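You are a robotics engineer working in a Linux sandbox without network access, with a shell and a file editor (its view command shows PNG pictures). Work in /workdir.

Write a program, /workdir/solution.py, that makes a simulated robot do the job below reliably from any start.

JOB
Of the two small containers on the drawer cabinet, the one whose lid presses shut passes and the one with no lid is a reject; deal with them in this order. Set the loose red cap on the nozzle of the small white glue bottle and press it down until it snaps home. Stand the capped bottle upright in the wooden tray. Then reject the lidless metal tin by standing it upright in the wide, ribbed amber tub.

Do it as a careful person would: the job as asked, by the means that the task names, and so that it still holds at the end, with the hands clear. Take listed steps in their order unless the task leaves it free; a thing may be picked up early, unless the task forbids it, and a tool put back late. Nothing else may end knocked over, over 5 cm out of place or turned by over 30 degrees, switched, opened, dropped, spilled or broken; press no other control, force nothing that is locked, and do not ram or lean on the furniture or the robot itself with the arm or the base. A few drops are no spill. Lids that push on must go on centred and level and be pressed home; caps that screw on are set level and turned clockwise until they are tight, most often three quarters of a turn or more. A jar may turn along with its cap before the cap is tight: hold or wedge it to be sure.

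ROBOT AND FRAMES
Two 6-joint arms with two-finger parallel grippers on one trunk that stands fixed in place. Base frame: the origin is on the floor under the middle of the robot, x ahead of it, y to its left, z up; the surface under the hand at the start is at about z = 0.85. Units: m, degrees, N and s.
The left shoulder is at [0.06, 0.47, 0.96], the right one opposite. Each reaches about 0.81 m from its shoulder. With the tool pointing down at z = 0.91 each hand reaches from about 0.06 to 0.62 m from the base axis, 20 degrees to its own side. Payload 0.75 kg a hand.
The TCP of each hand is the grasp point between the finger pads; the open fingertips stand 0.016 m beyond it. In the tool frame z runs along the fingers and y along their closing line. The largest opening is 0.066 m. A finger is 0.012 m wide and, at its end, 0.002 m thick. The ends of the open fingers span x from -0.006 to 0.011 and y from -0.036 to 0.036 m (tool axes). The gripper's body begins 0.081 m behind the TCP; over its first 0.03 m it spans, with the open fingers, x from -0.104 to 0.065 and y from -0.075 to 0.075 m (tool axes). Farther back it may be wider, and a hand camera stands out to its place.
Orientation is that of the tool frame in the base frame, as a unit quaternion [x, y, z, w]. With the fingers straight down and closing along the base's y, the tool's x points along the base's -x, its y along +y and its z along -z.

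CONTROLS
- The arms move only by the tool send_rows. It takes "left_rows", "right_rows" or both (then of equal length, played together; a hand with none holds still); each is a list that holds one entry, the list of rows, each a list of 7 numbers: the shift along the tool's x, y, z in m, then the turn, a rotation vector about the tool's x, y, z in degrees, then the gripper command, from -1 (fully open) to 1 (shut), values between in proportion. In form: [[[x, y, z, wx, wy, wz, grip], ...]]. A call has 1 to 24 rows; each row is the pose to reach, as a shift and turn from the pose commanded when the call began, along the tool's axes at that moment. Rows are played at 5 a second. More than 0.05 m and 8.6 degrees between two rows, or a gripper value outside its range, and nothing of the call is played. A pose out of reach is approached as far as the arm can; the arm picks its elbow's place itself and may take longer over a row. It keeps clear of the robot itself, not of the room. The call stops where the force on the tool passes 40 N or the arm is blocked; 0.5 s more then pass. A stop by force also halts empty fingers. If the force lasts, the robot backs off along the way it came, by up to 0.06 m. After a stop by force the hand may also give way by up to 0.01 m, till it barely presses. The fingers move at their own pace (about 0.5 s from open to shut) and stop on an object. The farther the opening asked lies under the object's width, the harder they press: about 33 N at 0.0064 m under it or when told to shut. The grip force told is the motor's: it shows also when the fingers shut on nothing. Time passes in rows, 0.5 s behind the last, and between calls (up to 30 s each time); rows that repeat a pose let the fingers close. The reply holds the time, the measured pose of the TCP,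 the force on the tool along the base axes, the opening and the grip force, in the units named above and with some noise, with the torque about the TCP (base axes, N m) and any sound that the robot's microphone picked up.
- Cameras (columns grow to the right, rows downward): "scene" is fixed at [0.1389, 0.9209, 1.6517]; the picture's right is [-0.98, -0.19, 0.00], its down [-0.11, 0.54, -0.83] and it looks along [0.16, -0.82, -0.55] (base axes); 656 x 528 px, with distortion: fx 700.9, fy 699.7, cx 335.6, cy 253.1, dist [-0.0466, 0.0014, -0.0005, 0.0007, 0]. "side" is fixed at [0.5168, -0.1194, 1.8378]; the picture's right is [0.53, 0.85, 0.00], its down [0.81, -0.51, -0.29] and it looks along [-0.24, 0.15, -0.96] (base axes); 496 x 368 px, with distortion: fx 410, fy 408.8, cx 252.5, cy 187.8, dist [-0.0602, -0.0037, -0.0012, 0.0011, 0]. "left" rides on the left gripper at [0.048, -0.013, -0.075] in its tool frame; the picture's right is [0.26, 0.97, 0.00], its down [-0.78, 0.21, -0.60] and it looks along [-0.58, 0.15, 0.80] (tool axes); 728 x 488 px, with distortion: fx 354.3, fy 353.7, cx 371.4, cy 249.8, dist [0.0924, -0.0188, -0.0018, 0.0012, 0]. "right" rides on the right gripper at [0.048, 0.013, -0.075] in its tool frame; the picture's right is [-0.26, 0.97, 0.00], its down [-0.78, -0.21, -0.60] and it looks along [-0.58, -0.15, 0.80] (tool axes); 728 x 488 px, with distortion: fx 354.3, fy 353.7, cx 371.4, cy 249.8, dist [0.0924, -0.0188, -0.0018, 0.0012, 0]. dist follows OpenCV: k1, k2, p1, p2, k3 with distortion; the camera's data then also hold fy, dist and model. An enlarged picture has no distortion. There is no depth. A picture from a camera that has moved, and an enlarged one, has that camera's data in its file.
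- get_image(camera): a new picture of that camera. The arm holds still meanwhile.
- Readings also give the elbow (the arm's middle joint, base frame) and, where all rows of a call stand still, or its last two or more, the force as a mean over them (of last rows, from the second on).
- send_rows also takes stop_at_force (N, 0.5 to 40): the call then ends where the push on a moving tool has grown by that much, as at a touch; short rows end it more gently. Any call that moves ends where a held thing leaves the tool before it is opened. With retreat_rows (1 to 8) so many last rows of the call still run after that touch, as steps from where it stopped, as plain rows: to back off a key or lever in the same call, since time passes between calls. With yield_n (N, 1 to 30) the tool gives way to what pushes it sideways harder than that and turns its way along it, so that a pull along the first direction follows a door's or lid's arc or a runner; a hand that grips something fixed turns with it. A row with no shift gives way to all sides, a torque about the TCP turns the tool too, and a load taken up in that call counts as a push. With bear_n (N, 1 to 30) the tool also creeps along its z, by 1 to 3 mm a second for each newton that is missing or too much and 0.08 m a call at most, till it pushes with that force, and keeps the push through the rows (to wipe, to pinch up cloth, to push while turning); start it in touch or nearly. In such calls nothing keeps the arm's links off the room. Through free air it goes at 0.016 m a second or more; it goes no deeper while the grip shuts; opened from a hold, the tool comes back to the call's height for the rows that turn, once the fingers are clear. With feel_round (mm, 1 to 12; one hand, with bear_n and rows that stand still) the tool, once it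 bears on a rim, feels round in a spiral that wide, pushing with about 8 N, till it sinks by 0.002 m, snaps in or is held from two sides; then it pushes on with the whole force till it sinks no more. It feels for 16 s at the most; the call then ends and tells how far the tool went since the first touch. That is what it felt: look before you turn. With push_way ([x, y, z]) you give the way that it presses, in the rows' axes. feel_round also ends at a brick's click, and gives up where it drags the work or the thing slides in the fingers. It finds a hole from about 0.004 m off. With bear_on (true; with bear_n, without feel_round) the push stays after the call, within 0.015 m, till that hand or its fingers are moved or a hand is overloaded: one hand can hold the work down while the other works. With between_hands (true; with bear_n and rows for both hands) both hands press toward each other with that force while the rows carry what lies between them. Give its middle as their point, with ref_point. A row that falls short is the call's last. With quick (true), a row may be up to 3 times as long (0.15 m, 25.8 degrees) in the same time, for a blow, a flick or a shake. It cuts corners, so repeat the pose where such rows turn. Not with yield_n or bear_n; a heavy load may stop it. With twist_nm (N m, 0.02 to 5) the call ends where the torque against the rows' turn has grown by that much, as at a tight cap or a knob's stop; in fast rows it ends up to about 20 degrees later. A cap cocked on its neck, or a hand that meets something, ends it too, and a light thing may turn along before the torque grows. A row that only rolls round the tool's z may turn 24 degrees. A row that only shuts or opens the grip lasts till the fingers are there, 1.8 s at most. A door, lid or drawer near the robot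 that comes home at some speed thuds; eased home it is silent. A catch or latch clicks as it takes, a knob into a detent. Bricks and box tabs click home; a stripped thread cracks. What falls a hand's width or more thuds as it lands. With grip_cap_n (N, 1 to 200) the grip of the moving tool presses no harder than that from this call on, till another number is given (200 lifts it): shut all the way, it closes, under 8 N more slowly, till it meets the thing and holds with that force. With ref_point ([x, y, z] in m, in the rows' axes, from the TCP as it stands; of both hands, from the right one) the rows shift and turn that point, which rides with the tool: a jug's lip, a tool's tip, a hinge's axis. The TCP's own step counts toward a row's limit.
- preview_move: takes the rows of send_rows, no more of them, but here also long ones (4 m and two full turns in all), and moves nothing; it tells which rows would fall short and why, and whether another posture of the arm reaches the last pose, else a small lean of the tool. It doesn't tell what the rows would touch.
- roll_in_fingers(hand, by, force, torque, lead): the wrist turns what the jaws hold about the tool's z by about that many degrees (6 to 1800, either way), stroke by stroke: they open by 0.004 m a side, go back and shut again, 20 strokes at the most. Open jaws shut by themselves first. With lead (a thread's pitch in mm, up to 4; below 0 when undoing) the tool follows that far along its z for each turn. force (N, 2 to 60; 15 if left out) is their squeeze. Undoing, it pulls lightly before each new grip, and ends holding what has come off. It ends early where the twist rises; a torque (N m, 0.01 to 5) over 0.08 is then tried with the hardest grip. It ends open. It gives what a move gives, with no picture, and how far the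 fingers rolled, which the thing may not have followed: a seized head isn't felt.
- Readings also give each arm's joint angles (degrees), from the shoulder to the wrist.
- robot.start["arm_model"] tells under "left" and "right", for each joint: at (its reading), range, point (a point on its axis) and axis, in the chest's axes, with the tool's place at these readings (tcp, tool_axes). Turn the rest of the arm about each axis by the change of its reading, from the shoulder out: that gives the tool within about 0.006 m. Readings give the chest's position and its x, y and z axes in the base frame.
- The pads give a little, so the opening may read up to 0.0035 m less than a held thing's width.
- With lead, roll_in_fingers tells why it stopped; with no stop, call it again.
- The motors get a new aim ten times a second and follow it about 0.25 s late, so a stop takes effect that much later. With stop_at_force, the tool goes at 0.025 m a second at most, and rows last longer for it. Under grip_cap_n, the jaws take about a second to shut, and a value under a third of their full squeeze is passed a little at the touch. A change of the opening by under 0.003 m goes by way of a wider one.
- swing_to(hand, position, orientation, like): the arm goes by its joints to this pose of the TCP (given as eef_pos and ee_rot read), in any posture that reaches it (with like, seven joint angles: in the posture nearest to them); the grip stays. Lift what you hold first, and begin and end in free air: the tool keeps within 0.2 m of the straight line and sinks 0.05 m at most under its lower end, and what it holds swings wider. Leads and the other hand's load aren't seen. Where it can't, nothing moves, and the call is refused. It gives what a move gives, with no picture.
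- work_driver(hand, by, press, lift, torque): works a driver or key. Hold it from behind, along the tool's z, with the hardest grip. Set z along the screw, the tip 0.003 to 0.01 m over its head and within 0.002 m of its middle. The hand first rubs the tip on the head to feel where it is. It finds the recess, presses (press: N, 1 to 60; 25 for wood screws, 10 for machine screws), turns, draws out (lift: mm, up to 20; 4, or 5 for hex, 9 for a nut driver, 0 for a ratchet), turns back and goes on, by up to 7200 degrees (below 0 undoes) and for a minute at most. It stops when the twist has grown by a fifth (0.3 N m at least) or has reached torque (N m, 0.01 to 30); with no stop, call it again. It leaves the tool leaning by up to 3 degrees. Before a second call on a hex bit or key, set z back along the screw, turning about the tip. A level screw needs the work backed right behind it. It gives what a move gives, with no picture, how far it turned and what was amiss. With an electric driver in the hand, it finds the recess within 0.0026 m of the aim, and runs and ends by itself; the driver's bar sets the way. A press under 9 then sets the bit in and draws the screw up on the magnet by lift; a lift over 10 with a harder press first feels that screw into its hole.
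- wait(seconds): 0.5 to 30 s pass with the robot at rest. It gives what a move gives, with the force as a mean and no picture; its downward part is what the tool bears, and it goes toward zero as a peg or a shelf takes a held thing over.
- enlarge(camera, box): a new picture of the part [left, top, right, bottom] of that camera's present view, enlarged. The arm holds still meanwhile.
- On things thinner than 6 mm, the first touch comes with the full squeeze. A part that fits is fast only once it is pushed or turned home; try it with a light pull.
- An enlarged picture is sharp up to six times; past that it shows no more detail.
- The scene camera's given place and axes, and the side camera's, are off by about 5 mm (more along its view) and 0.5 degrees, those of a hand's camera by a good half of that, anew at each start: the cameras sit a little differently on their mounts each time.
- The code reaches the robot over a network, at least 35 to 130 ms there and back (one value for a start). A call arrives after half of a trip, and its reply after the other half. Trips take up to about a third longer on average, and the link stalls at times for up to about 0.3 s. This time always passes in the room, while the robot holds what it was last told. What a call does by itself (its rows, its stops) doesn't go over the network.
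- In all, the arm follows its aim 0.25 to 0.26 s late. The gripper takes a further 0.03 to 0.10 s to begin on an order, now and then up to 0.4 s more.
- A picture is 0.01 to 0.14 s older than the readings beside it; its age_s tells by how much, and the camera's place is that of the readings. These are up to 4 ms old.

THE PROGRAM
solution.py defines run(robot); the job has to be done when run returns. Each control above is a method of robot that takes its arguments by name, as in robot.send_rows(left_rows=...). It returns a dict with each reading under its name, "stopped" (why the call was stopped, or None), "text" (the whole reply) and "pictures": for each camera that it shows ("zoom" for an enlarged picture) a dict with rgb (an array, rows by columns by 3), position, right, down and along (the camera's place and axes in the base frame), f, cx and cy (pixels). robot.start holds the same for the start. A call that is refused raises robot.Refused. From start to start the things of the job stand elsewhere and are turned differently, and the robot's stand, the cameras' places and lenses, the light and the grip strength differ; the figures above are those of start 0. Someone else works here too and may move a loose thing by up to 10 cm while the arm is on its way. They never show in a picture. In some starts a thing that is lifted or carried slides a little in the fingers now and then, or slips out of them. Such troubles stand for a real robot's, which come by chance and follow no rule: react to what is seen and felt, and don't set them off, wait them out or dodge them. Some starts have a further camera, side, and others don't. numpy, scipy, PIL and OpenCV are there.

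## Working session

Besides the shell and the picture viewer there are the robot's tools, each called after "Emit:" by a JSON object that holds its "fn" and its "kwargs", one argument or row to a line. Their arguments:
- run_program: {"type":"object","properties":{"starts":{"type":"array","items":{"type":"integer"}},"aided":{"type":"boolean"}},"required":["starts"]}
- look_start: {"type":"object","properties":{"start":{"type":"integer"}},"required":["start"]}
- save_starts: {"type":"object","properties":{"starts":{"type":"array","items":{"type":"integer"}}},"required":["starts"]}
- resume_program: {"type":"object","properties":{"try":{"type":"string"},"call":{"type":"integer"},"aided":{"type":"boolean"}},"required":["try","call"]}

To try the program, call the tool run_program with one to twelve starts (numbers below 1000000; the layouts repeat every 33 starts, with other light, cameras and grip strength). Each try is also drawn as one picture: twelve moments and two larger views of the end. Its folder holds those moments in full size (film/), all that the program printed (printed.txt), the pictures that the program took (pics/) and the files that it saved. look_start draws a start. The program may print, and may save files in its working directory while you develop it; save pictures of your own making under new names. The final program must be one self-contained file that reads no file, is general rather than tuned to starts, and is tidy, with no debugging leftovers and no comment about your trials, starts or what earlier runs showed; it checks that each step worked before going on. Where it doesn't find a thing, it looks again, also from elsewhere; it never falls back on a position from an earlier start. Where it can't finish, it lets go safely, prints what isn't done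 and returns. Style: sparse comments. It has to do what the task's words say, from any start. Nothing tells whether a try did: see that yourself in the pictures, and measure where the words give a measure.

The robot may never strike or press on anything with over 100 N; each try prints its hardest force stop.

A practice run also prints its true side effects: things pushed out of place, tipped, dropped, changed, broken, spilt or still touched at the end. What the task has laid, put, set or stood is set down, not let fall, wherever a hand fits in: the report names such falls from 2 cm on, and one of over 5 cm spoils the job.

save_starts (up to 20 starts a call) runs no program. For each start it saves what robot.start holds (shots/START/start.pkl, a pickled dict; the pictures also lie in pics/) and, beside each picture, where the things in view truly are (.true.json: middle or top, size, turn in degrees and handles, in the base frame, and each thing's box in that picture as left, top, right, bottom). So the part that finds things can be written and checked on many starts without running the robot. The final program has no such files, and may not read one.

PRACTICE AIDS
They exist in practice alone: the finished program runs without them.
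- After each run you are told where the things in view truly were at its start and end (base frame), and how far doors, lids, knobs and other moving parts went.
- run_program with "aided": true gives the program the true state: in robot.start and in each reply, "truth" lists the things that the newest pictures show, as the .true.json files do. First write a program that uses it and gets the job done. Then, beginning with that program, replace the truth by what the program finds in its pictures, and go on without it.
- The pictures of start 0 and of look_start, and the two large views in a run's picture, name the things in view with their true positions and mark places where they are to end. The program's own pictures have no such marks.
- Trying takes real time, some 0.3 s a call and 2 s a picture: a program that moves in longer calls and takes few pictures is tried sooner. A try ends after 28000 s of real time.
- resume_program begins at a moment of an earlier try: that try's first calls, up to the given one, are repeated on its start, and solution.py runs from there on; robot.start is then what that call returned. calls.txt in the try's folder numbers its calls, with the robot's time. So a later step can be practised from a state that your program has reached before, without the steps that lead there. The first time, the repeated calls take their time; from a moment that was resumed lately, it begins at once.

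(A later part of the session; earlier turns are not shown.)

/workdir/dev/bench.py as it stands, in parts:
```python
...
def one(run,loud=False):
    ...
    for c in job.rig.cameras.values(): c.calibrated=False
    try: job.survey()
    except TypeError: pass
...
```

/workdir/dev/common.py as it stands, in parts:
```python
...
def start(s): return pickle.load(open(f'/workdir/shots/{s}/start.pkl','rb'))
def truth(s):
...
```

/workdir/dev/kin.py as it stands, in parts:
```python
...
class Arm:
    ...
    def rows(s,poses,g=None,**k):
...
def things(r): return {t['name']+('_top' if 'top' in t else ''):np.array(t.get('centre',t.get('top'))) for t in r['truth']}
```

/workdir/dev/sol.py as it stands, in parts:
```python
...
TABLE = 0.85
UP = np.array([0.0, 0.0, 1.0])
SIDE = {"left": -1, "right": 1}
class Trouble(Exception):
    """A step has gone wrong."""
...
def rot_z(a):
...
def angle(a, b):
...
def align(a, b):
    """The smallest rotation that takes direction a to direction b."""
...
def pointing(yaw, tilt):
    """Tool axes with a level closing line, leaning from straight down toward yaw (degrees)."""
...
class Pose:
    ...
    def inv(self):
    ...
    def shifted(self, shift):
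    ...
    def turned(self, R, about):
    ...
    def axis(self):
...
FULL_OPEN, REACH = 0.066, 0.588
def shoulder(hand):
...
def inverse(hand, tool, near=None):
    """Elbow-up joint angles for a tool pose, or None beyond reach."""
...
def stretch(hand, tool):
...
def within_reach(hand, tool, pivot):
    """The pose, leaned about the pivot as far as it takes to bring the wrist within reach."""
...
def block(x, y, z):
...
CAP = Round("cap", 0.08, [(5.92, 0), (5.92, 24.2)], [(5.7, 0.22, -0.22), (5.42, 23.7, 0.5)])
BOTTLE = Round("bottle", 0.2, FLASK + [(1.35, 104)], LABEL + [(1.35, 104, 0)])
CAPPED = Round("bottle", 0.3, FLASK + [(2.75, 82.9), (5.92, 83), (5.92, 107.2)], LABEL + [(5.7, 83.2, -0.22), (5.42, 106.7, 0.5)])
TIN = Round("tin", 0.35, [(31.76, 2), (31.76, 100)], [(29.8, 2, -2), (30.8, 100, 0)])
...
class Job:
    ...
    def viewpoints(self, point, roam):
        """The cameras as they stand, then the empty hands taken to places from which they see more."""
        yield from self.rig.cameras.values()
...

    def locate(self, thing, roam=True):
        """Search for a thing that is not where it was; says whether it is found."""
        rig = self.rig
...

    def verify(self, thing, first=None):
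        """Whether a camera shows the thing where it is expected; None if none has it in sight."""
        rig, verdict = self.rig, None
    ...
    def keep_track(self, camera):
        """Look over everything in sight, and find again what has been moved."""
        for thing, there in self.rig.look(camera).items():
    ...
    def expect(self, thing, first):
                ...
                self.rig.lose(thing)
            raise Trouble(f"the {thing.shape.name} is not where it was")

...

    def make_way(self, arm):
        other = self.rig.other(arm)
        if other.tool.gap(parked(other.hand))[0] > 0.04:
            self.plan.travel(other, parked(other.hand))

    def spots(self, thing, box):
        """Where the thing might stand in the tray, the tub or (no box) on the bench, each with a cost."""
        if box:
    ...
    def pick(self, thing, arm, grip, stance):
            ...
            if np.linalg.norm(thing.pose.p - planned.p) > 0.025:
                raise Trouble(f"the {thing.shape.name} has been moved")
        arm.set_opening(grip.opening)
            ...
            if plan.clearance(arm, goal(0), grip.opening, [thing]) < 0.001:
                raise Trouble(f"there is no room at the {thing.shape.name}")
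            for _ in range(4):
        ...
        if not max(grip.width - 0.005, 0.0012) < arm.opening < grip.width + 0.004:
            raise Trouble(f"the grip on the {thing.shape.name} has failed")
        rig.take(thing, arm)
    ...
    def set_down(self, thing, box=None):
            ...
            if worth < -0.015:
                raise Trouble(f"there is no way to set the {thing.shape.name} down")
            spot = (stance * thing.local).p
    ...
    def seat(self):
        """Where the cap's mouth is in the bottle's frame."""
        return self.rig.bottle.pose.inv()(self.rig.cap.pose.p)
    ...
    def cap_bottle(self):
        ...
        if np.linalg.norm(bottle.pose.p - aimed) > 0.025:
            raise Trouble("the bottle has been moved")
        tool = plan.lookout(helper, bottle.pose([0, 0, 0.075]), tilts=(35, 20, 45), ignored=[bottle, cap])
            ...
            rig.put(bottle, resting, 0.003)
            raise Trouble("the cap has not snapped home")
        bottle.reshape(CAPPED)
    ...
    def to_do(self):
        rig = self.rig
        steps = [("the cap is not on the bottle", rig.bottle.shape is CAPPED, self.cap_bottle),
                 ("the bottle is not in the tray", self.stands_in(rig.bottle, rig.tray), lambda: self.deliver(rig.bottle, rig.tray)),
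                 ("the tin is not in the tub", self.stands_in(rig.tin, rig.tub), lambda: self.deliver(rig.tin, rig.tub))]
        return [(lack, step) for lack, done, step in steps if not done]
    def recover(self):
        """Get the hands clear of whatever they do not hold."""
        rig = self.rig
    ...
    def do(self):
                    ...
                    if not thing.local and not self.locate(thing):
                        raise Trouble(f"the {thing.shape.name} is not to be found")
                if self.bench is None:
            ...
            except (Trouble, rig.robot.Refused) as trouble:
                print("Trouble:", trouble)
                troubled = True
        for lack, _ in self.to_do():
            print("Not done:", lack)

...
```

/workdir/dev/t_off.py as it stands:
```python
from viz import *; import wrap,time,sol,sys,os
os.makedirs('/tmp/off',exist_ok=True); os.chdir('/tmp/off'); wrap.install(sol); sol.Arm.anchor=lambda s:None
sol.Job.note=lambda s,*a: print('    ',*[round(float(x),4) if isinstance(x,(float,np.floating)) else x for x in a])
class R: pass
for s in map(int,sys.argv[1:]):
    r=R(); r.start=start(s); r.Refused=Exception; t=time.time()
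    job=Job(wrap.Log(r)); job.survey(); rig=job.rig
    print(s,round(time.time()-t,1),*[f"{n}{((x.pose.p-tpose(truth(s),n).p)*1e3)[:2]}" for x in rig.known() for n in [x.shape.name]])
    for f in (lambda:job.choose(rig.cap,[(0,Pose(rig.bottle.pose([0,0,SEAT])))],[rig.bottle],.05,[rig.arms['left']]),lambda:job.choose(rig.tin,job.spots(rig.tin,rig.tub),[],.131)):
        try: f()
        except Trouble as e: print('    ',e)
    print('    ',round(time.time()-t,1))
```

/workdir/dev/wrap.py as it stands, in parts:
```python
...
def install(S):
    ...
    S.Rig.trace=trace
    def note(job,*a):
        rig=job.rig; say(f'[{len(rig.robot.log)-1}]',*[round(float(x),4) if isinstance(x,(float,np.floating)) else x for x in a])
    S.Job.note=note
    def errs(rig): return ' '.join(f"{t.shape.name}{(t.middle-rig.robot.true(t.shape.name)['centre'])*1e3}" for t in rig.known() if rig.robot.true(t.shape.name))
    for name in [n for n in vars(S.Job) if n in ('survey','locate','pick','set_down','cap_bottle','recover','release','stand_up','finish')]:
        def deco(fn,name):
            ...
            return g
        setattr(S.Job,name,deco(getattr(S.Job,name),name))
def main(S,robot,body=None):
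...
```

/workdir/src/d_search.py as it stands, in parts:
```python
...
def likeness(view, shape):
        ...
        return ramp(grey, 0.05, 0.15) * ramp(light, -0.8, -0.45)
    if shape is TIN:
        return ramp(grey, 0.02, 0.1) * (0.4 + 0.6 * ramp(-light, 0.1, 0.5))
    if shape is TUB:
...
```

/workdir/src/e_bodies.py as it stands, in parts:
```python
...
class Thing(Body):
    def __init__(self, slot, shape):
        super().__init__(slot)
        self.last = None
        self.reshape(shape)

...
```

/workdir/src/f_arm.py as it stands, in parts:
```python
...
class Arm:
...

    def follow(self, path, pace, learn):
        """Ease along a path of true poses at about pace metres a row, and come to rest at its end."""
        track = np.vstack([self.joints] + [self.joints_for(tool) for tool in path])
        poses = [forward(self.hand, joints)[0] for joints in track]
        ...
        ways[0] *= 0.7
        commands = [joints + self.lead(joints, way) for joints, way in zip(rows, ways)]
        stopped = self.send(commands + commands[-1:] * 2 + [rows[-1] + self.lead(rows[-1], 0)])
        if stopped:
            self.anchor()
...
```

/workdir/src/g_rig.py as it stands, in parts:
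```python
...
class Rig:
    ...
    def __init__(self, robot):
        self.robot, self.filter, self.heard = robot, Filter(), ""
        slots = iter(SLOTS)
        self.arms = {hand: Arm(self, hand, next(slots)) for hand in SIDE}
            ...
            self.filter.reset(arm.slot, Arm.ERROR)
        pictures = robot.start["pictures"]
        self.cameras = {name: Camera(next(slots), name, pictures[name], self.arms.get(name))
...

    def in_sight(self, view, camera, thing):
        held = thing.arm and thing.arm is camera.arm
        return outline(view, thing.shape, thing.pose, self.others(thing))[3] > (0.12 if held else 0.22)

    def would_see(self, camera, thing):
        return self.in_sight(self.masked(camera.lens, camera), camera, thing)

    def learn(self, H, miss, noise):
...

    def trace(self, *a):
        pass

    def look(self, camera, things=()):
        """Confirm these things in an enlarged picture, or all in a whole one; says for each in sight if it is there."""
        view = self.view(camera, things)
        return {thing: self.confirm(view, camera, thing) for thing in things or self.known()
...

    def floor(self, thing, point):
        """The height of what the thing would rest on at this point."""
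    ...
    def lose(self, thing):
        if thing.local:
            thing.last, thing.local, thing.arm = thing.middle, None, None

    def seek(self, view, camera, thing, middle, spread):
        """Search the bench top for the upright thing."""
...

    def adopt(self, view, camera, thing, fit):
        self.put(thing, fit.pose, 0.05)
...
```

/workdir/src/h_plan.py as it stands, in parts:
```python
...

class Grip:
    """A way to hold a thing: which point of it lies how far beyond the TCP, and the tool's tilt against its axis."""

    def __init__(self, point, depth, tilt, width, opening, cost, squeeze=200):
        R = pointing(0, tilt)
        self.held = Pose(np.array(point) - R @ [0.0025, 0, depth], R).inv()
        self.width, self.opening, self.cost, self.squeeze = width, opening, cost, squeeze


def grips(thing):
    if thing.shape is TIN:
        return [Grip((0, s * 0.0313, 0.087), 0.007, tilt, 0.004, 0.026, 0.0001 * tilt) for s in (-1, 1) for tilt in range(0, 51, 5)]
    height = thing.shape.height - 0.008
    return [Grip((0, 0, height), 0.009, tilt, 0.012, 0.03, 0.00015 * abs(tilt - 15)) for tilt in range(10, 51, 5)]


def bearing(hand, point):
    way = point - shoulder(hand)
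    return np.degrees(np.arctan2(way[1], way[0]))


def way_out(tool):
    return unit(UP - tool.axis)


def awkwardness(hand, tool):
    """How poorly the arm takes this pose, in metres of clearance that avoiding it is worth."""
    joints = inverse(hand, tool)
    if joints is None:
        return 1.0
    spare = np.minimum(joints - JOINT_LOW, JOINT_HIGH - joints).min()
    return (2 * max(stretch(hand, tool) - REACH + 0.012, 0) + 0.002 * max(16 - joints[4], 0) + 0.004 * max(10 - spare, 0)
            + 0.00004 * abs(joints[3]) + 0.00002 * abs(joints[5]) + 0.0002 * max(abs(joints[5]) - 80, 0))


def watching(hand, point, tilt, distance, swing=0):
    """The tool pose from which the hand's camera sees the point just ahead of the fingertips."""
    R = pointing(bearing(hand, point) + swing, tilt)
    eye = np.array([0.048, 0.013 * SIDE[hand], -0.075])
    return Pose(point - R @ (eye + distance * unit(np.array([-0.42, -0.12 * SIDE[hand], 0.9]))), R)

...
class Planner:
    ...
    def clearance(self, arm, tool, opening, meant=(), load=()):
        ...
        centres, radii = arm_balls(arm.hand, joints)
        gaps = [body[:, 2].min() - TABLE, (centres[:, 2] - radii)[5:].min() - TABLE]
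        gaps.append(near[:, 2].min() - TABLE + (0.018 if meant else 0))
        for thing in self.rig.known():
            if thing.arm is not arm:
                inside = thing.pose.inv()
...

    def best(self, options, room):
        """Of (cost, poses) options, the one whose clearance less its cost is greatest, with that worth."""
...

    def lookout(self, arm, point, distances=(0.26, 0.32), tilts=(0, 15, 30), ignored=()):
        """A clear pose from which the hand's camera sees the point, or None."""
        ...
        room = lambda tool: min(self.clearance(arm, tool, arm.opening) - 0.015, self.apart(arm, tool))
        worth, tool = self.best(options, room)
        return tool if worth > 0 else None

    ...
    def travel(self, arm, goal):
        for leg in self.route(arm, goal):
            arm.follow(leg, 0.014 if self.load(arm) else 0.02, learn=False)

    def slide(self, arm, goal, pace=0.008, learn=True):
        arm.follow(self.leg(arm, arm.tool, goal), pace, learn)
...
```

View /workdir/v/a.png

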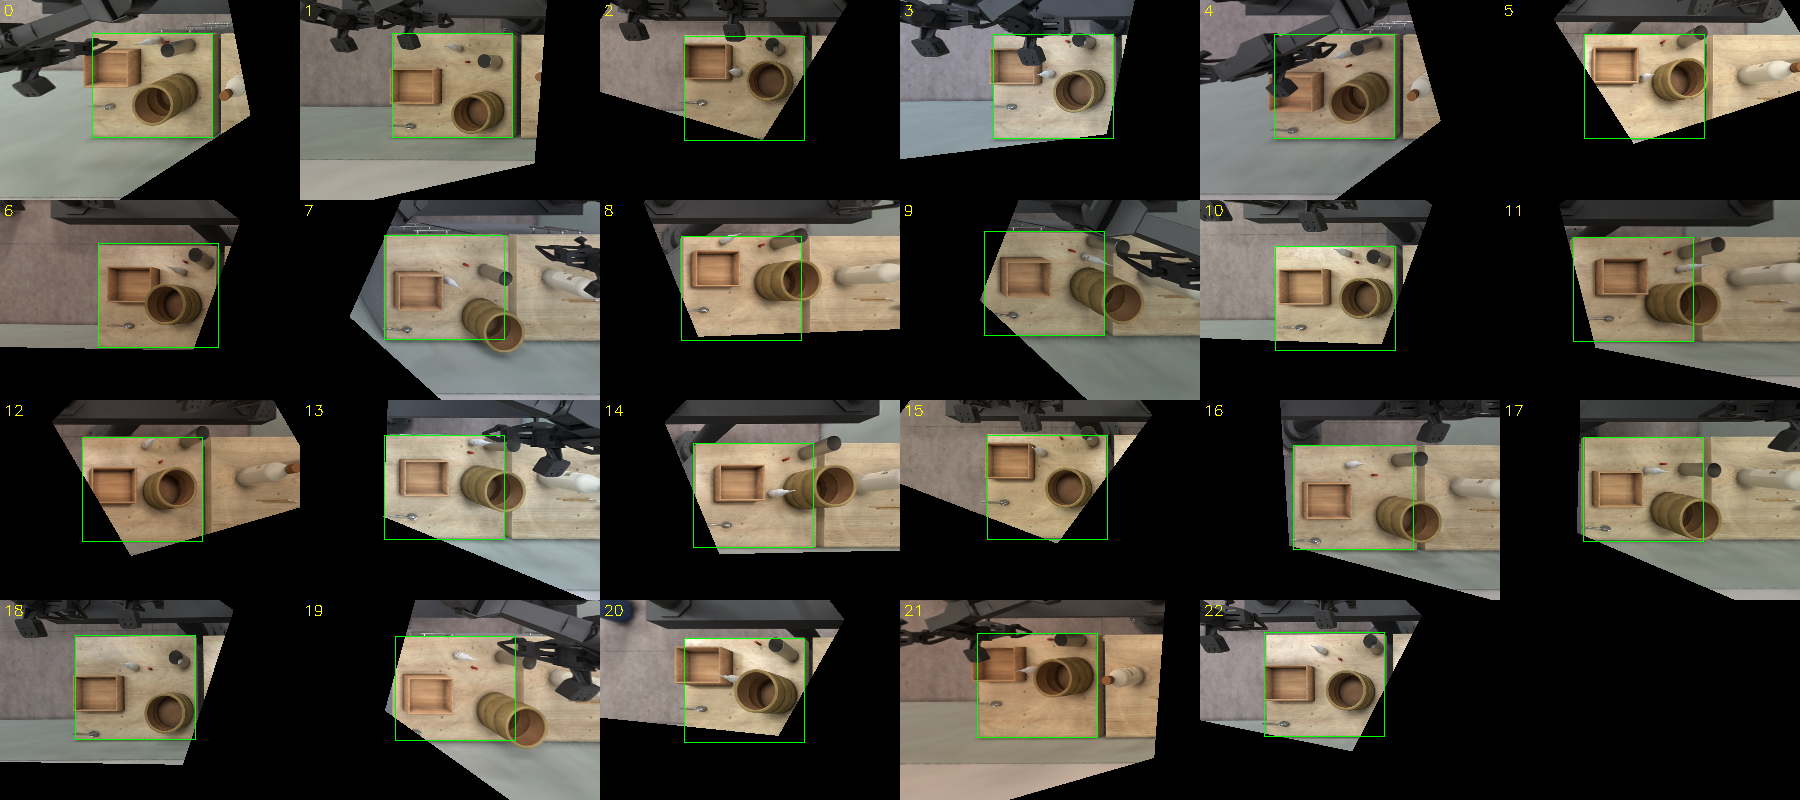

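```bash
cd /workdir/dev && python - <<'EOF'
from sub import sub
s=open('/workdir/src/h_plan.py').read()
a=s.index('class Grip:'); b=s.index('def bearing(')
s=s[:a]+'''class Grip:
    """A way to hold a thing: a point of it lies at pad (tool x, z), and the tool leans by tilt from its axis."""

    def __init__(self, point, pad, tilt, width, opening, cost, squeeze=200):
        R = pointing(0, tilt)
        self.held = Pose(np.array(point) - R @ [pad[0], 0, pad[1]], R).inv()
        self.width, self.opening, self.cost, self.squeeze = width, opening, cost, squeeze


def pinch(side, tilt):
    """A grip on the tin's wall, with the part of the fingers that lies below the rim centred on it."""
    back, front = np.tan(np.radians(abs(tilt) + 17)), 0.0104 * np.cos(np.radians(tilt))
    depth = min(0.02, (0.034 - front) / back)
    bulge = (depth * back + front) ** 2 / (8 * TIN.radius)
    corner = (np.copysign(0.5, tilt) * (depth * back - front), side * (0.0313 - bulge / 2), TIN.height - depth)
    return Grip(corner, (0.0026 + np.copysign(0.0052, tilt), 0.016), tilt, bulge + 0.001, 0.026,
                0.0001 * abs(tilt) + 0.001 * max(abs(tilt) - 42, 0))


def grips(thing):
    shape = thing.shape
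    if thing.upright:
        tilts = range(0 if shape is TIN else 10, 56, 5)
    else:
        tilts = [s * t for s in (-1, 1) for t in ((45, 50, 55) if shape is TIN else range(45, 131, 10))]
    if shape is TIN:
        return [pinch(side, tilt) for side in (-1, 1) for tilt in tilts]
    cost = lambda tilt: 0.00015 * abs(abs(tilt) - (15 if thing.upright else 60))
    if shape is BOTTLE:
        return [Grip((0, 0, 0.0745), (0.0026, 0.011), tilt, 0.0135, 0.03, cost(tilt), 20) for tilt in tilts]
    if shape is CAP and not thing.upright:
        beyond = lambda a: (0.0045 - 0.0052 * abs(np.cos(a))) / abs(np.sin(a))
        return [Grip((0, 0, 0.015), (0.0026, 0.016 - beyond(np.radians(tilt))), tilt, 0.012, 0.022, cost(tilt)) for tilt in tilts]
    return [Grip((0, 0, shape.height - 0.008), (0.0026, 0.009), tilt, 0.012, 0.03, cost(tilt)) for tilt in tilts]


class Aim:
    """Where a thing is to go: (cost, pose) spots, reached from rise above. It may lean so many degrees there,
    and the fingers may come close to the things meant."""

    def __init__(self, spots, rise=0.04, lean=0, meant=()):
        self.spots, self.rise, self.lean, self.meant = spots, rise, lean, list(meant)


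'''+s[b:]
a=s.index('        gaps = [body[:, 2]'); b=s.index('        for thing in self.rig.known():\n            if thing.arm is not arm')
s=s[:a]+'''        gaps = [body[:, 2].min() - TABLE, (centres[:, 2] - radii)[5:].min() - TABLE,
                (near[:, 2].min() - TABLE) * (4 if meant else 1),
                self.rig.off_neighbour(np.vstack([body, near])).min(), (self.rig.off_neighbour(centres) - radii).min()]
'''+s[b:]
a=s.index('    def best('); b=s.index('    def lookout(')
s=s[:a]+'''    def best(self, options, room, least):
        """Of (cost, poses) options with the least clearance or more, the best one's worth and first pose."""
        best = (-np.inf, None)
        for cost, poses in sorted(options, key=lambda option: option[0]):
            if self.ROOM - cost <= best[0]:
                break
            gap = self.ROOM
            for tool in poses:
                gap = min(gap, room(tool))
                if gap < least or gap - cost <= best[0]:
                    break
            else:
                best = (gap - cost, poses[0])
        return best

    def stance(self, arm, thing, held, opening, aim, spare=0.0):
        """The worth and tool pose of the best way to have the thing, held thus, at the aim."""
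        options, hand = [], arm.hand
        for extra, spot in aim.spots:
            for a in np.radians(np.arange(0, 360, 10)):
                tool = spot * Pose((0, 0, 0), rot_z(a)) * held.inv()
                excess = stretch(hand, tool) - REACH + 1.5 * spare
                if tool.axis[2] > 0.05 or excess > 0.003 + 0.003 * aim.lean:
                    continue
                if aim.lean and excess > 0:
                    tool = within_reach(hand, tool, tool.p)
                cost = extra + awkwardness(hand, tool) + 0.3 * max(excess, 0)
                if cost < 0.09:
                    raised = within_reach(hand, tool.shifted(aim.rise * UP), spot.p + aim.rise * UP)
                    cost = max(cost, extra + awkwardness(hand, raised) - 0.024) + 0.0006 * angle(tool.axis, raised.axis)
                    options.append((cost, [tool, tool.shifted(0.04 * way_out(tool)), raised]))
        return self.best(options, lambda tool: self.clearance(arm, tool, opening, [thing] + aim.meant), 0.001 + spare)

    def choose(self, thing, aim):
        """The arm, grip and stance that serve best both to pick the thing and to bring it to the aim, or None."""
        best = (-np.inf, None)
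        for grip in sorted(grips(thing), key=lambda grip: grip.cost):
            for arm in self.rig.arms.values():
                if self.ROOM - grip.cost > best[0]:
                    worth, tool = self.stance(arm, thing, grip.held, grip.opening, Aim([(0, thing.pose)]), 0.003)
                    if worth - grip.cost > best[0]:
                        there = self.stance(arm, thing, grip.held, grip.width + 0.018, aim, 0.004)[0]
                        worth = 0.75 * min(worth, there) + 0.25 * max(worth, there) - grip.cost
                        best = max(best, (worth, (arm, grip, tool)), key=lambda option: option[0])
        self.rig.note("choose", thing.shape.name, best[0], *(best[1] and (best[1][0].hand, angle(best[1][1].held.axis, -UP), inverse(best[1][0].hand, best[1][2])) or ()))
        return best[1]

'''+s[b:]
open('/workdir/src/h_plan.py','w').write(s)
sub('h_plan.py','''        worth, tool = self.best(options, room)
''','''        worth, tool = self.best(options, room, 0.003)
''')
sub('f_arm.py','''    def follow(self, path, pace, learn):
        """Ease along a path of true poses at about pace metres a row, and come to rest at its end."""
''','''    def follow(self, path, pace, learn=False, push=np.zeros(3)):
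        """Ease along a path of true poses at about pace metres a row, and come to rest at its end, pushing thus."""
''',
'''        commands = [joints + self.lead(joints, way) for joints, way in zip(rows, ways)]
        stopped = self.send(commands + commands[-1:] * 2 + [rows[-1] + self.lead(rows[-1], 0)])
''','''        bend = np.degrees(push @ self.motion(path[-1].p)[:3, self.slot][:, :6]) / self.STIFFNESS
        commands = [joints + self.lead(joints, way) + bend for joints, way in zip(rows, ways)]
        stopped = self.send(commands + commands[-1:] * 2 + [rows[-1] + self.lead(rows[-1], 0) + bend])
''')
sub('h_plan.py','''0.014 if self.load(arm) else 0.02, learn=False)''','''0.014 if self.load(arm) else 0.02)''')
sub('e_bodies.py','''        self.last = None
''','''        self.last, self.fallen = None, False
''')
sub('g_rig.py','''        self.robot, self.filter, self.heard = robot, Filter(), ""
''','''        self.robot, self.filter, self.heard, self.bench = robot, Filter(), "", BENCH
''',
'''    def trace(self, *a):
        pass
''','''    def trace(self, *a):
        pass

    def note(self, *a):
        pass
''',
'''    def in_sight(self, view, camera, thing):
        held = thing.arm and thing.arm is camera.arm
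        return outline(view, thing.shape, thing.pose, self.others(thing))[3] > (0.12 if held else 0.22)

    def would_see(self, camera, thing):
        return self.in_sight(self.masked(camera.lens, camera), camera, thing)
''','''    def in_sight(self, view, camera, thing, share=0.22):
        held = thing.arm and thing.arm is camera.arm
        return outline(view, thing.shape, thing.pose, self.others(thing))[3] > (0.5 if held else 1) * share

    def would_see(self, camera, thing, share=0.22):
        return self.in_sight(self.masked(camera.lens, camera), camera, thing, share)
''',
'''    def floor(self, thing, point):''','''    def on_bench(self, points):
        """How far points lie within the edges of the cabinet's top."""
        return (BENCH_HALF - np.abs(points - self.bench)[..., :2]).min(-1)

    def off_neighbour(self, points):
        """How far points are from the space over the next table, where tall things stand."""
        corner = self.bench + [0.08 - BENCH_HALF[0], BENCH_HALF[1] + 0.1, 0.2]
        return np.linalg.norm(np.maximum((points - corner) * [-1, -1, 1], 0), axis=-1)

    def floor(self, thing, point):''',
'''        if thing.local:
            thing.last,''','''        if thing.local:
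            thing.fallen |= bool(thing.arm)
            thing.last,''')
s=open('/workdir/src/g_rig.py').read()
a=s.index('    def seek('); b=s.index('    def adopt(')
s=s[:a]+'''    def seek(self, view, camera, thing, middle, spread, lying=False):
        """Search the bench top round this point for the thing, standing or lying."""
        shape = thing.shape
        low = np.maximum(middle[:2] - spread, self.bench[:2] - BENCH_HALF - 0.01)
        high = np.minimum(middle[:2] + spread, self.bench[:2] + BENCH_HALF + 0.01)
        if lying:
            attitudes = [pointing(yaw, 90) for yaw in range(0, 180 if shape in (CAP, TIN) else 360, 15)]
        else:
            attitudes = [rot_z(a) for a in np.radians(np.arange(-90, 90, 15))] if shape is TRAY else [np.eye(3)]
        doubt = freedom([0.02, 0.02, 0.012], [3, 3, 10]) if camera.arm else freedom([0.02, 0.02, 0.004], [0.3, 0.3, 10])
        middle = np.r_[(low + high) / 2, TABLE + (shape.radius if lying else shape.height / 2)]
        fit = search(view, shape, middle, np.maximum((high - low) / 2, 0.01), attitudes, doubt, self.others(thing))
        self.trace(view, camera, thing, fit)
        return fit

'''+s[b:]
open('/workdir/src/g_rig.py','w').write(s)
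sub('d_search.py','''        if shape is TIN:
            inner, outer''','''        if shape is TIN and R[2, 2] > 0.7:
            inner, outer''')
EOF
cat > /workdir/src/i_job.py <<'EOF'


# ---------------------------------------------------------------- finding things

class Lookout:
    def __init__(self, rig, plan):
        self.rig, self.plan = rig, plan

    def survey(self):
        rig = self.rig
        views = {camera: View(rig.robot.start["pictures"][name]) for name, camera in rig.cameras.items()}
        for camera, view in views.items():
            if camera.arm:
                rig.calibrate(camera, view)
                camera.arm.anchor()
            rig.masked(view, camera)
        scene = rig.cameras["scene"]
        rig.bench = find_bench(views[scene])
        for thing in rig.things:
            fit = rig.seek(views[scene], scene, thing, rig.bench, BENCH_HALF)
            if fit.merit > 0.3:
                rig.adopt(views[scene], scene, thing, fit)
        for camera, view in views.items():
            for thing in rig.known():
                if camera is not scene and rig.in_sight(view, camera, thing):
                    rig.confirm(view, camera, thing)
        for camera in views:
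            for tilt in (15, 0, 30):
                if camera.arm and not camera.calibrated:
                    self.plan.travel(camera.arm, Pose([0.33, -0.2 * SIDE[camera.name], 1.1], pointing(0, tilt)))
                    view = rig.view(camera)
                    view.open = view.frame
                    rig.calibrate(camera, view)

    def viewpoints(self, point, roam):
        """The cameras as they stand, then the empty hands taken to places from which they see more."""
        rig, plan = self.rig, self.plan
        yield from rig.cameras.values()
        places = [point, *(rig.bench + block((-0.17, 0.02), (0.19, 0, -0.19), (0,)))]
        for place in places if roam else ():
            for arm in sorted(rig.arms.values(), key=lambda arm: np.linalg.norm(shoulder(arm.hand) - place)):
                if not plan.load(arm):
                    plan.make_way(arm)
                    tool = plan.lookout(arm, np.r_[place[:2], TABLE], (0.36, 0.42))
                    if tool:
                        plan.travel(arm, tool)
                        yield rig.cameras[arm.hand]
                        yield rig.cameras["scene"]
                        break

    def spot(self, view, camera, thing, middle, spread, lying):
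        """Search this picture for the thing, and take what an enlarged one bears out."""
        rig = self.rig
        fit = rig.seek(view, camera, thing, middle, spread, lying)
        if fit.merit > 0.3:
            rig.put(thing, fit.pose, 0.01)
            closer = rig.view(camera, [thing])
            fit = rig.seek(closer, camera, thing, fit.pose(thing.pivot), 0.02, lying)
            if fit.support > 0.6 and fit.merit > 0.4:
                rig.adopt(closer, camera, thing, fit)
                return True
            thing.local = None
        return False

    def locate(self, thing, roam=True):
        """Search for a thing that is not where it was; says whether it is found."""
        rig = self.rig
        rig.lose(thing)
        areas = [(rig.bench, BENCH_HALF)] if thing.last is None else [(thing.last, 0.13), (rig.bench, BENCH_HALF)]
        for count, camera in enumerate(self.viewpoints(areas[0][0], roam)):
            view = rig.view(camera)
            may_lie = thing not in (rig.tub, rig.tray) and (thing.fallen or count >= len(rig.cameras))
            for area in areas if roam else areas[:1]:
                if any(self.spot(view, camera, thing, *area, lying) for lying in (False, True)[:1 + may_lie]):
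                    return True
        return False

    def verify(self, thing, first=None):
        """Whether a camera shows the thing where it is expected; None if none has it in sight."""
        rig, verdict = self.rig, None
        for camera in sorted(rig.cameras.values(), key=lambda camera: camera is not first):
            if rig.would_see(camera, thing):
                if rig.look(camera, [thing]).get(thing):
                    return True
                verdict = False
        return verdict

    def expect(self, thing, first=None):
        if self.verify(thing, first) is False:
            if not thing.arm:
                self.rig.lose(thing)
            raise Trouble(f"the {thing.shape.name} is not where it was")

    def keep_track(self, camera):
        """Look over everything in sight, and find again what has been moved."""
        rig = self.rig
        for thing, there in rig.look(camera).items():
            if not there and not thing.arm and not self.verify(thing, camera):
                old, plain = thing.pose, any(rig.would_see(c, thing, 0.7) for c in rig.cameras.values())
                if not self.locate(thing, roam=False):
                    if plain:
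                        raise Trouble(f"the {thing.shape.name} is not where it was")
                    rig.put(thing, old, 0.02)


# ---------------------------------------------------------------- handling things

class Hands:
    def __init__(self, rig, plan, eyes):
        self.rig, self.plan, self.eyes = rig, plan, eyes

    def inside(self, thing, box, drop=0.0):
        step = 0.035 if box.shape is TRAY else 0.01
        offsets = [p for p in block(*[np.arange(-3, 4) * step] * 2, (0,)) if box.shape.margin(p) > thing.shape.radius + 0.012]
        spots = [(0.002 * np.linalg.norm(p) / step, Pose(box.pose(p + (box.shape.floor + drop) * UP))) for p in offsets]
        return Aim(spots, 0.028 + box.shape.height - box.shape.floor - drop, 12)

    def free_spots(self, thing, attitudes=(np.eye(3),)):
        """Clear places on the bench, the roomiest and nearest first."""
        rig, shape, spots = self.rig, thing.shape, []
        for R in attitudes:
            for x, y, z in rig.bench + block(np.arange(-0.21, 0.03, 0.03), np.arange(-0.24, 0.25, 0.03), (0,)):
                middle = np.array([x, y, z + (shape.height / 2 if R[2, 2] > 0.7 else shape.radius)])
                spot = Pose(middle - R @ thing.pivot, R)
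                hull = spot(shape.hull())
                room = min(other.distance(pose.inv()(hull)).min() for other, pose in rig.others(thing))
                if room > 0.012 and rig.on_bench(hull).min() > 0.025:
                    spots.append((0.02 * np.linalg.norm(middle - thing.middle) + 0.25 * max(0.06 - room, 0), spot))
        return sorted(spots, key=lambda spot: spot[0])

    def pick(self, thing, arm, grip, stance):
        rig, plan, eyes, camera = self.rig, self.plan, self.eyes, self.rig.cameras[arm.hand]
        planned = thing.pose

        def goal(back):
            tool = stance.turned(align(planned.axis, thing.pose.axis), planned.p).shifted(thing.pose.p - planned.p)
            return tool.shifted(back * way_out(tool))

        plan.make_way(arm)
        if abs(arm.opening - FULL_OPEN) > 0.003:
            arm.set_opening(FULL_OPEN)
        for back in (0.13, 0.06):
            plan.travel(arm, goal(back))
            eyes.keep_track(camera)
            eyes.expect(thing, camera)
            if np.linalg.norm(thing.pose.p - planned.p) > 0.025:
                raise Trouble(f"the {thing.shape.name} has been moved")
        arm.set_opening(grip.opening)
        for back, within in ((0.025, 0.003), (0, 0.001)):
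            if plan.clearance(arm, goal(0), grip.opening, [thing]) < 0:
                raise Trouble(f"there is no room at the {thing.shape.name}")
            for _ in range(4):
                plan.settle(arm, goal(back), within)
                eyes.expect(thing, camera)
                if arm.tool.gap(goal(back))[0] < 1.8 * within:
                    break
        arm.set_opening(0, grip_cap_n=grip.squeeze)
        rig.note("grip", arm.opening, grip.width, arm.squeeze)
        if not max(grip.width - 0.005, 0.0009) < arm.opening < grip.width + 0.004:
            raise Trouble(f"the grip on the {thing.shape.name} has failed")
        rig.take(thing, arm)
        plan.slide(arm, arm.tool.shifted(0.02 * UP), 0.006, learn=False)
        eyes.expect(thing, camera)

    def way_to(self, thing, aims):
        """The first aim that the held thing can reach, with the stance there."""
        for aim in aims:
            worth, stance = self.plan.stance(thing.arm, thing, thing.local, thing.arm.opening + 0.016, aim)
            self.rig.note("way_to", worth)
            if stance:
                return aim, stance
        return None, None

    def holding(self, thing, stance, pose):
        """The tool pose, headed like the stance, that has the held thing's foot and axis as in this pose."""
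        now = stance * thing.local
        return stance.turned(align(now.axis, pose.axis), now.p).shifted(pose.p - now.p)

    def set_down(self, thing, aims, box=None):
        """Set the held thing down at the first aim that it can reach; aims is called anew as things move."""
        plan, eyes, arm = self.plan, self.eyes, thing.arm
        camera = self.rig.cameras[arm.hand]
        plan.make_way(arm)
        for turn_ in range(5):
            aim, stance = self.way_to(thing, aims())
            if not stance:
                raise Trouble(f"there is no way to set the {thing.shape.name} down")
            spot = stance * thing.local
            goal = lambda height: self.holding(thing, stance, spot.shifted(height * UP))
            if turn_ and np.linalg.norm((thing.pose.p - spot.p)[:2]) < 0.012 and arm.tool.gap(stance)[1] < 30:
                break
            plan.travel(arm, goal(aim.rise))
            eyes.expect(thing, camera)
            eyes.keep_track(camera)
            if box:
                eyes.expect(box, camera)
        for height in (aim.rise - 0.008, 0.012):
            plan.slide(arm, goal(height))
            eyes.expect(thing, camera)
        self.touch_down(thing, goal)

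    def touch_down(self, thing, goal):
        """Lower the thing till the arm is held up by it or the hand has no more room, and let go."""
        arm, rig = thing.arm, self.rig
        try:
            for depth in (0.002, 0.005, 0.009, 0.013, 0.018, 0.024, 0.03):
                if depth > 0.002 and self.plan.clearance(arm, goal(-depth), arm.opening, [thing]) < -0.001:
                    break
                self.plan.slide(arm, goal(-depth), 0.005, learn=False)
                rig.note("down", depth, (arm.tool.p - goal(0).p) * 1e3, arm.force)
                if depth > 0.002 and arm.tool.p[2] - goal(-depth).p[2] > 0.002:
                    break
        except Stopped:
            if arm.tool.p[2] - goal(0).p[2] > 0.003:
                raise
        self.release(thing)

    def release(self, thing):
        arm, pose = thing.arm, thing.pose
        arm.set_opening(arm.opening + 0.016, grip_cap_n=200)
        self.rig.put(thing, pose, 0.008)
        self.plan.slide(arm, arm.tool.shifted(0.05 * way_out(arm.tool)), learn=False)

    def put_aside(self, thing):
        lying = [pointing(yaw, 90) for yaw in range(0, 360, 45)]
        self.set_down(thing, lambda: [Aim(self.free_spots(thing)[:12], 0.028), Aim(self.free_spots(thing, lying)[:24], 0.028)])

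    def shift(self, thing, serves):
        """Move a thing to a clear place on the bench from which the job can go on."""
        plan, here = self.plan, thing.local
        for attitudes in [[np.eye(3)]] + [[pointing(yaw, 90)] for yaw in range(0, 360, 45) if not thing.upright]:
            spots = self.free_spots(thing, attitudes)
            for _, spot in spots[:3] + spots[3:30:9]:
                aims = lambda: [Aim([(0, spot)], 0.028)]
                choice = plan.choose(thing, aims()[0])
                thing.local = spot
                good = choice and serves()
                thing.local = here
                if good:
                    self.pick(thing, *choice)
                    self.set_down(thing, aims)
                    return True
        return False


# ---------------------------------------------------------------- the job

class Job:
    def __init__(self, robot):
        self.rig = Rig(robot)
        self.plan = Planner(self.rig)
        self.eyes = Lookout(self.rig, self.plan)
        self.hands = Hands(self.rig, self.plan, self.eyes)

    def seat(self):
        """Where the cap's mouth is in the bottle's frame."""
        return self.rig.bottle.pose.inv()(self.rig.cap.pose.p)

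    def nozzle(self):
        return Aim([(0, Pose(self.rig.bottle.pose([0, 0, SEAT])))], 0.05, meant=[self.rig.bottle])

    def watch_capping(self, arm):
        rig, own, seen = self.rig, self.rig.cameras[arm.hand], False
        self.eyes.expect(rig.cap, own)
        for camera in rig.cameras.values():
            if camera.name != "side" and rig.would_see(camera, rig.bottle):
                seen |= rig.look(camera, [rig.bottle] + [rig.cap] * (camera is not own)).get(rig.bottle, False)
        rig.note("seat", self.seat() * 1e3, angle(rig.cap.pose.axis, UP))
        if not seen:
            self.eyes.expect(rig.bottle, own)

    def fetch_cap(self):
        rig, hands = self.rig, self.hands
        choose = lambda: self.plan.choose(rig.cap, self.nozzle())
        if not rig.bottle.upright:
            if not hands.shift(rig.bottle, lambda: rig.bottle.upright):
                raise Trouble("there is no way to stand the bottle up")
        elif choice := choose():
            hands.pick(rig.cap, *choice)
        elif not hands.shift(rig.cap, choose) and not hands.shift(rig.bottle, choose):
            raise Trouble("there is no way to bring the cap to the nozzle")

    def cap_bottle(self):
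        rig, plan, eyes, hands = self.rig, self.plan, self.eyes, self.hands
        cap, bottle = rig.cap, rig.bottle
        if not cap.arm:
            return self.fetch_cap()
        arm, helper, aimed = cap.arm, rig.other(cap.arm), bottle.pose.p
        stance = bottle.upright and hands.way_to(cap, [self.nozzle()])[1]
        if not stance:
            return hands.put_aside(cap)
        goal = lambda height: hands.holding(cap, stance, Pose(bottle.pose([0, 0, height])))

        def steady():
            if np.linalg.norm(bottle.pose.p - aimed) > 0.025 or not bottle.upright:
                raise Trouble("the bottle has been moved")

        plan.make_way(arm)
        plan.travel(arm, goal(BOTTLE.height + 0.035))
        eyes.keep_track(rig.cameras[arm.hand])
        steady()
        tool = plan.lookout(helper, bottle.pose([0, 0, 0.075]), tilts=(35, 20, 45), ignored=[bottle, cap])
        if tool:
            plan.travel(helper, tool)
            eyes.keep_track(rig.cameras[helper.hand])
        self.watch_capping(arm)
        for _ in range(5):
            steady()
            plan.settle(arm, goal(BOTTLE.height + 0.006), 0.0007)
            self.watch_capping(arm)
            if np.linalg.norm(self.seat()[:2]) < 0.0012 and angle(cap.pose.axis, UP) < 2:
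                break
        steady()
        rig.heard = ""
        try:
            self.press(arm, goal)
        finally:
            if "snap" in rig.heard:
                self.join(arm)
        self.pull(arm)

    def press(self, arm, goal):
        """Thread the cap over the nozzle, then bear on it harder and harder till it snaps."""
        rig = self.rig
        for height in (BOTTLE.height - 0.007, SEAT + 0.006, SEAT - 0.002):
            self.plan.slide(arm, goal(height), 0.004, learn=False)
            rig.note("press", height, self.seat() * 1e3, arm.force, rig.heard)
            if "snap" in rig.heard or self.seat()[2] > height + 0.005:
                return
        for force in (3, 6, 10, 15):
            arm.follow([goal(min(self.seat()[2], SEAT) - 0.002)], 0.004, push=-force * UP)
            rig.note("press", force, self.seat() * 1e3, arm.force, rig.heard)
            if "snap" in rig.heard or abs(self.seat()[2] - SEAT + 0.001) > 0.005 or np.linalg.norm(self.seat()[:2]) > 0.003:
                return

    def hang(self, arm):
        """Take the bottle as hanging from the held cap."""
        rig = self.rig
        rig.bottle.local, rig.bottle.arm = rig.cap.local * Pose((0, 0, -SEAT)), arm
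        rig.filter.reset(rig.bottle.slot, freedom(0.002, 2))

    def join(self, arm):
        rig = self.rig
        self.hang(arm)
        rig.bottle.reshape(CAPPED)
        rig.things.remove(rig.cap)

    def pull(self, arm):
        """Lift the cap; if it is home the bottle comes along."""
        rig, bottle = self.rig, self.rig.bottle
        self.plan.slide(arm, arm.tool.shifted(0.028 * UP), 0.005, learn=False)
        if bottle.shape is not CAPPED:
            if self.eyes.verify(bottle, rig.cameras[arm.hand]) is not False and self.seat()[2] > SEAT + 0.012:
                raise Trouble("the cap has not snapped home")
            resting = bottle.pose
            self.hang(arm)
            if not self.eyes.verify(bottle, rig.cameras[arm.hand]) or self.seat()[2] > SEAT + 0.006:
                rig.put(bottle, resting, 0.005)
                raise Trouble("the cap has not snapped home")
            self.join(arm)
        self.eyes.expect(bottle, rig.cameras[arm.hand])

    def deliver(self, thing, box):
        hands = self.hands
        aims = lambda: [hands.inside(thing, box, drop) for drop in (0, 0.008, 0.016)]
        choose = lambda: next(filter(None, (self.plan.choose(thing, aim) for aim in aims())), None)
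        if thing.arm and hands.way_to(thing, aims()[:1])[1]:
            pass
        elif thing.arm:
            return hands.put_aside(thing)
        elif choice := choose():
            hands.pick(thing, *choice)
        elif hands.shift(thing, choose):
            return
        else:
            raise Trouble(f"there is no way to bring the {thing.shape.name} to the {box.shape.name}")
        hands.set_down(thing, aims, box)
        self.eyes.expect(thing)

    def stands_in(self, thing, box):
        return (thing.local and box.local and not thing.arm and thing.upright
                and box.shape.margin(box.pose.inv()(thing.pose.p)) > 0.7 * thing.shape.radius)

    def to_do(self):
        rig = self.rig
        steps = [("the cap is not on the bottle", rig.bottle.shape is CAPPED, self.cap_bottle),
                 ("the bottle is not in the tray", self.stands_in(rig.bottle, rig.tray), lambda: self.deliver(rig.bottle, rig.tray)),
                 ("the tin is not in the tub", self.stands_in(rig.tin, rig.tub), lambda: self.deliver(rig.tin, rig.tub))]
        return [(lack, step) for lack, done, step in steps if not done]

    def recover(self):
        """Get the hands clear of whatever they do not hold."""
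        rig, plan = self.rig, self.plan
        for arm in rig.arms.values():
            for thing in plan.load(arm):
                if arm.opening < 0.0009 or not self.eyes.verify(thing, rig.cameras[arm.hand]):
                    rig.lose(thing)
            if not plan.load(arm) and arm.opening < 0.018:
                arm.set_opening(arm.opening + 0.018, grip_cap_n=200)
            if arm.tool.p[2] < 1.0:
                plan.slide(arm, arm.tool.shifted(0.04 * (UP if plan.load(arm) else way_out(arm.tool))), learn=False)

    def withdraw(self):
        for arm in self.rig.arms.values():
            for thing in self.plan.load(arm):
                self.hands.put_aside(thing)
        for arm in self.rig.arms.values():
            self.plan.make_way(arm)

    def advance(self):
        """Take the next step; says whether the job is seen to be done."""
        rig = self.rig
        for thing in rig.things:
            if not thing.local and not self.eyes.locate(thing):
                raise Trouble(f"the {thing.shape.name} is not to be found")
        if self.to_do():
            self.to_do()[0][1]()
            return False
        self.withdraw()
        for thing in rig.things:
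            self.eyes.expect(thing)
        return not self.to_do()

    def persist(self, step, tries):
        """Repeat a step till it is done, recovering from troubles, unless one of them keeps coming back."""
        troubles, troubled = [], False
        for _ in range(tries):
            try:
                if troubled:
                    troubled = False
                    self.recover()
                if step() is not False:
                    return True
            except (Trouble, self.rig.robot.Refused) as trouble:
                print("Trouble:", trouble)
                troubles, troubled = troubles + [str(trouble)], True
                if troubles.count(str(trouble)) > 4:
                    break
        return False

    def do(self):
        self.persist(self.eyes.survey, 3)
        if not self.persist(self.advance, 40):
            self.persist(lambda: (self.recover(), self.withdraw()), 4)
            for lack in [lack for lack, _ in self.to_do()] or ["the result could not be checked"]:
                print("Not done:", lack)


def run(robot):
    Job(robot).do()
EOF
python - <<'EOF'
from sub import sub
sub('h_plan.py','''    def slide(self, arm''','''    def make_way(self, arm):
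        """Park the other hand, unless it holds something."""
        other = self.rig.other(arm)
        if not self.load(other) and other.tool.gap(parked(other.hand))[0] > 0.04:
            self.travel(other, parked(other.hand))

    def slide(self, arm''')
sub('/workdir/dev/wrap.py','''    def note(job,*a):
        rig=job.rig; say(''','''    def note(rig,*a):
        say(''','S.Job.note=note','S.Rig.note=note',
'''    for name in [n for n in vars(S.Job) if n in ('survey','locate','pick','set_down','cap_bottle','recover','release','stand_up','finish')]:''',
'''    for cls,name in [(c,n) for c in (S.Job,S.Hands,S.Lookout) for n in vars(c) if n in ('survey','locate','pick','set_down','cap_bottle','recover','release','shift','pull')]:''',
"setattr(S.Job,name,deco(getattr(S.Job,name),name))","setattr(cls,name,deco(getattr(cls,name),name))")
sub('/workdir/dev/bench.py','job.survey()','job.eyes.survey()')
open('t_off.py','w').write('''from viz import *; import wrap,time,sol,sys,os
os.makedirs('/tmp/off',exist_ok=True); os.chdir('/tmp/off'); wrap.install(sol); sol.Arm.anchor=lambda s:None; sol.Planner.travel=lambda *a:1/0
np.set_printoptions(precision=0,suppress=True)
class R: pass
def one(s):
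    out=[]
    sol.Rig.note=lambda s,*a: out.append(' '.join(' '.join(str(round(float(x),4) if isinstance(x,(float,np.floating)) else x).split()) for x in a[1:]))
    r=R(); r.start=start(s); r.Refused=Exception; t=time.time()
    job=Job(wrap.Log(r)); rig=job.rig
    try: job.eyes.survey()
    except ZeroDivisionError: out.append('uncal')
    for x in rig.things:
        if not x.local: out.append('no '+x.shape.name); rig.put(x,tpose(truth(s),x.shape.name),.01)
        elif np.linalg.norm((x.pose.p-tpose(truth(s),x.shape.name).p)[:2])>.02: out.append('BAD '+x.shape.name)
    job.plan.choose(rig.cap,job.nozzle())
    rig.lose(rig.cap); rig.lose(rig.bottle)
    for d in (0,.008,.016):
        if job.plan.choose(rig.tin,job.hands.inside(rig.tin,rig.tub,d)): break
    return f"{s} {time.time()-t:.0f}s "+' | '.join(out)
from multiprocessing import Pool
for l in Pool(2).imap(one,map(int,sys.argv[1:])): print(l)
''')
EOF
sh build.sh; export OMP_NUM_THREADS=1; python t_off.py $(seq 0 22)
```

```text
0 36s cap 0.0134 left 15.0 [ 58. 24. 94. 4. 47. -15.] | tin 0.015 left 30.0 [ 55. -1. 119. -5. 32. 8.]
1 28s cap 0.0206 left 10.0 [ 48. 37. 70. 6. 64. -34.] | tin 0.0078 left 40.0 [ 34. 2. 119. 12. 20. -16.]
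2 47s BAD tray | cap 0.0219 right 15.0 [64. 28. 87. -1. 50. 5.] | tin 0.0167 left 30.0 [ 56. 8. 107. 3. 35. -6.]
3 41s cap 0.0211 right 20.0 [64. 37. 73. 2. 50. -7.] | tin 0.0177 left 25.0 [ 47. -2. 118. 2. 39. -4.]
4 35s cap 0.0117 right 15.0 [ 44. 39. 67. 14. 65. -60.] | tin 0.0126 left 30.0 [ 61. 9. 106. -1. 35. 2.]
5 45s uncal | cap 0.022 right 15.0 [61. 32. 81. -0. 52. 2.] | tin 0.0148 left 30.0 [ 52. 3. 114. -2. 33. 3.]
6 28s cap 0.0169 left 25.0 [ 55. 29. 89. -28. 59. 89.] | tin 0.0095 left 35.0 [ 32. -1. 122. -2. 25. 3.]
7 20s cap 0.0219 right 15.0 [54. 43. 61. -1. 61. 4.] | tin -0.0084 left 50.0 [ 34. 16. 103. 57. 24. -72.]
8 44s cap 0.0217 right 15.0 [ 59. 32. 80. 3. 53. -12.] | tin 0.0159 left 30.0 [ 54. 7. 108. -3. 35. 6.]
9 44s no tin | cap 0.019 right 35.0 [60. 31. 88. 1. 26. -1.] | tin 0.0168 left 25.0 [ 47. -0. 116. 2. 39. -5.]
10 29s cap 0.02 left 20.0 [53. 40. 67. 3. 53. -8.] | tin 0.0102 left 30.0 [ 40. 12. 102. 8. 37. -15.]
11 25s cap 0.0181 right 35.0 [58. 29. 92. 3. 24. -5.] | tin -0.0029 left 45.0 [ 59. 5. 117. -43. 19. 55.]
12 32s cap 0.0213 right 15.0 [55. 42. 63. -7. 62. 28.] | tin 0.0074 left 40.0 [ 51. -3. 125. -1. 18. 1.]
13 43s cap 0.0069 right 25.0 [ 54. 41. 67. 21. 56. -55.] | tin 0.0167 left 30.0 [ 56. -4. 122. 4. 32. -7.]
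14 32s cap 0.0107 left 35.0 [ 60. 35. 81. -38. 69. 106.] | tin 0.0178 left 25.0 [ 35. 0. 116. 4. 39. -8.]
15 26s cap 0.0219 right 15.0 [64. 30. 84. -1. 51. 5.] | tin 0.0138 left 30.0 [ 55. -5. 123. 4. 32. -7.]
16 17s cap 0.0196 right 30.0 [52. 50. 52. -1. 48. 2.] | tin 0.0066 left 40.0 [ 37. 2. 119. 7. 19. -9.]
17 17s cap 0.0209 right 15.0 [ 50. 46. 56. 10. 67. -43.] | tin -0.0087 left 50.0 [ 47. 11. 112. -63. 23. 80.]
18 20s cap 0.02 right 10.0 [ 47. 42. 61. 2. 67. -14.] | tin -0.0007 left 45.0 [ 52. 9. 111. -30. 17. 38.]
19 25s cap 0.022 left 15.0 [49. 35. 75. 0. 55. -1.] | tin 0.011 left 30.0 [ 44. -2. 120. 5. 32. -10.]
20 28s cap 0.0219 right 15.0 [62. 32. 81. -1. 52. 2.] | tin 0.0144 left 30.0 [ 48. 3. 114. 1. 33. -3.]
21 47s BAD tin | BAD bottle | cap 0.0219 right 15.0 [ 62. 20. 101. -1. 44. 3.] | tin 0.0176 left 25.0 [ 56. 7. 108. 3. 41. -6.]
22 31s cap 0.0217 right 15.0 [49. 26. 91. -3. 48. 10.] | tin 0.0078 right 40.0 [60. 31. 74. -0. 34. 0.]
```

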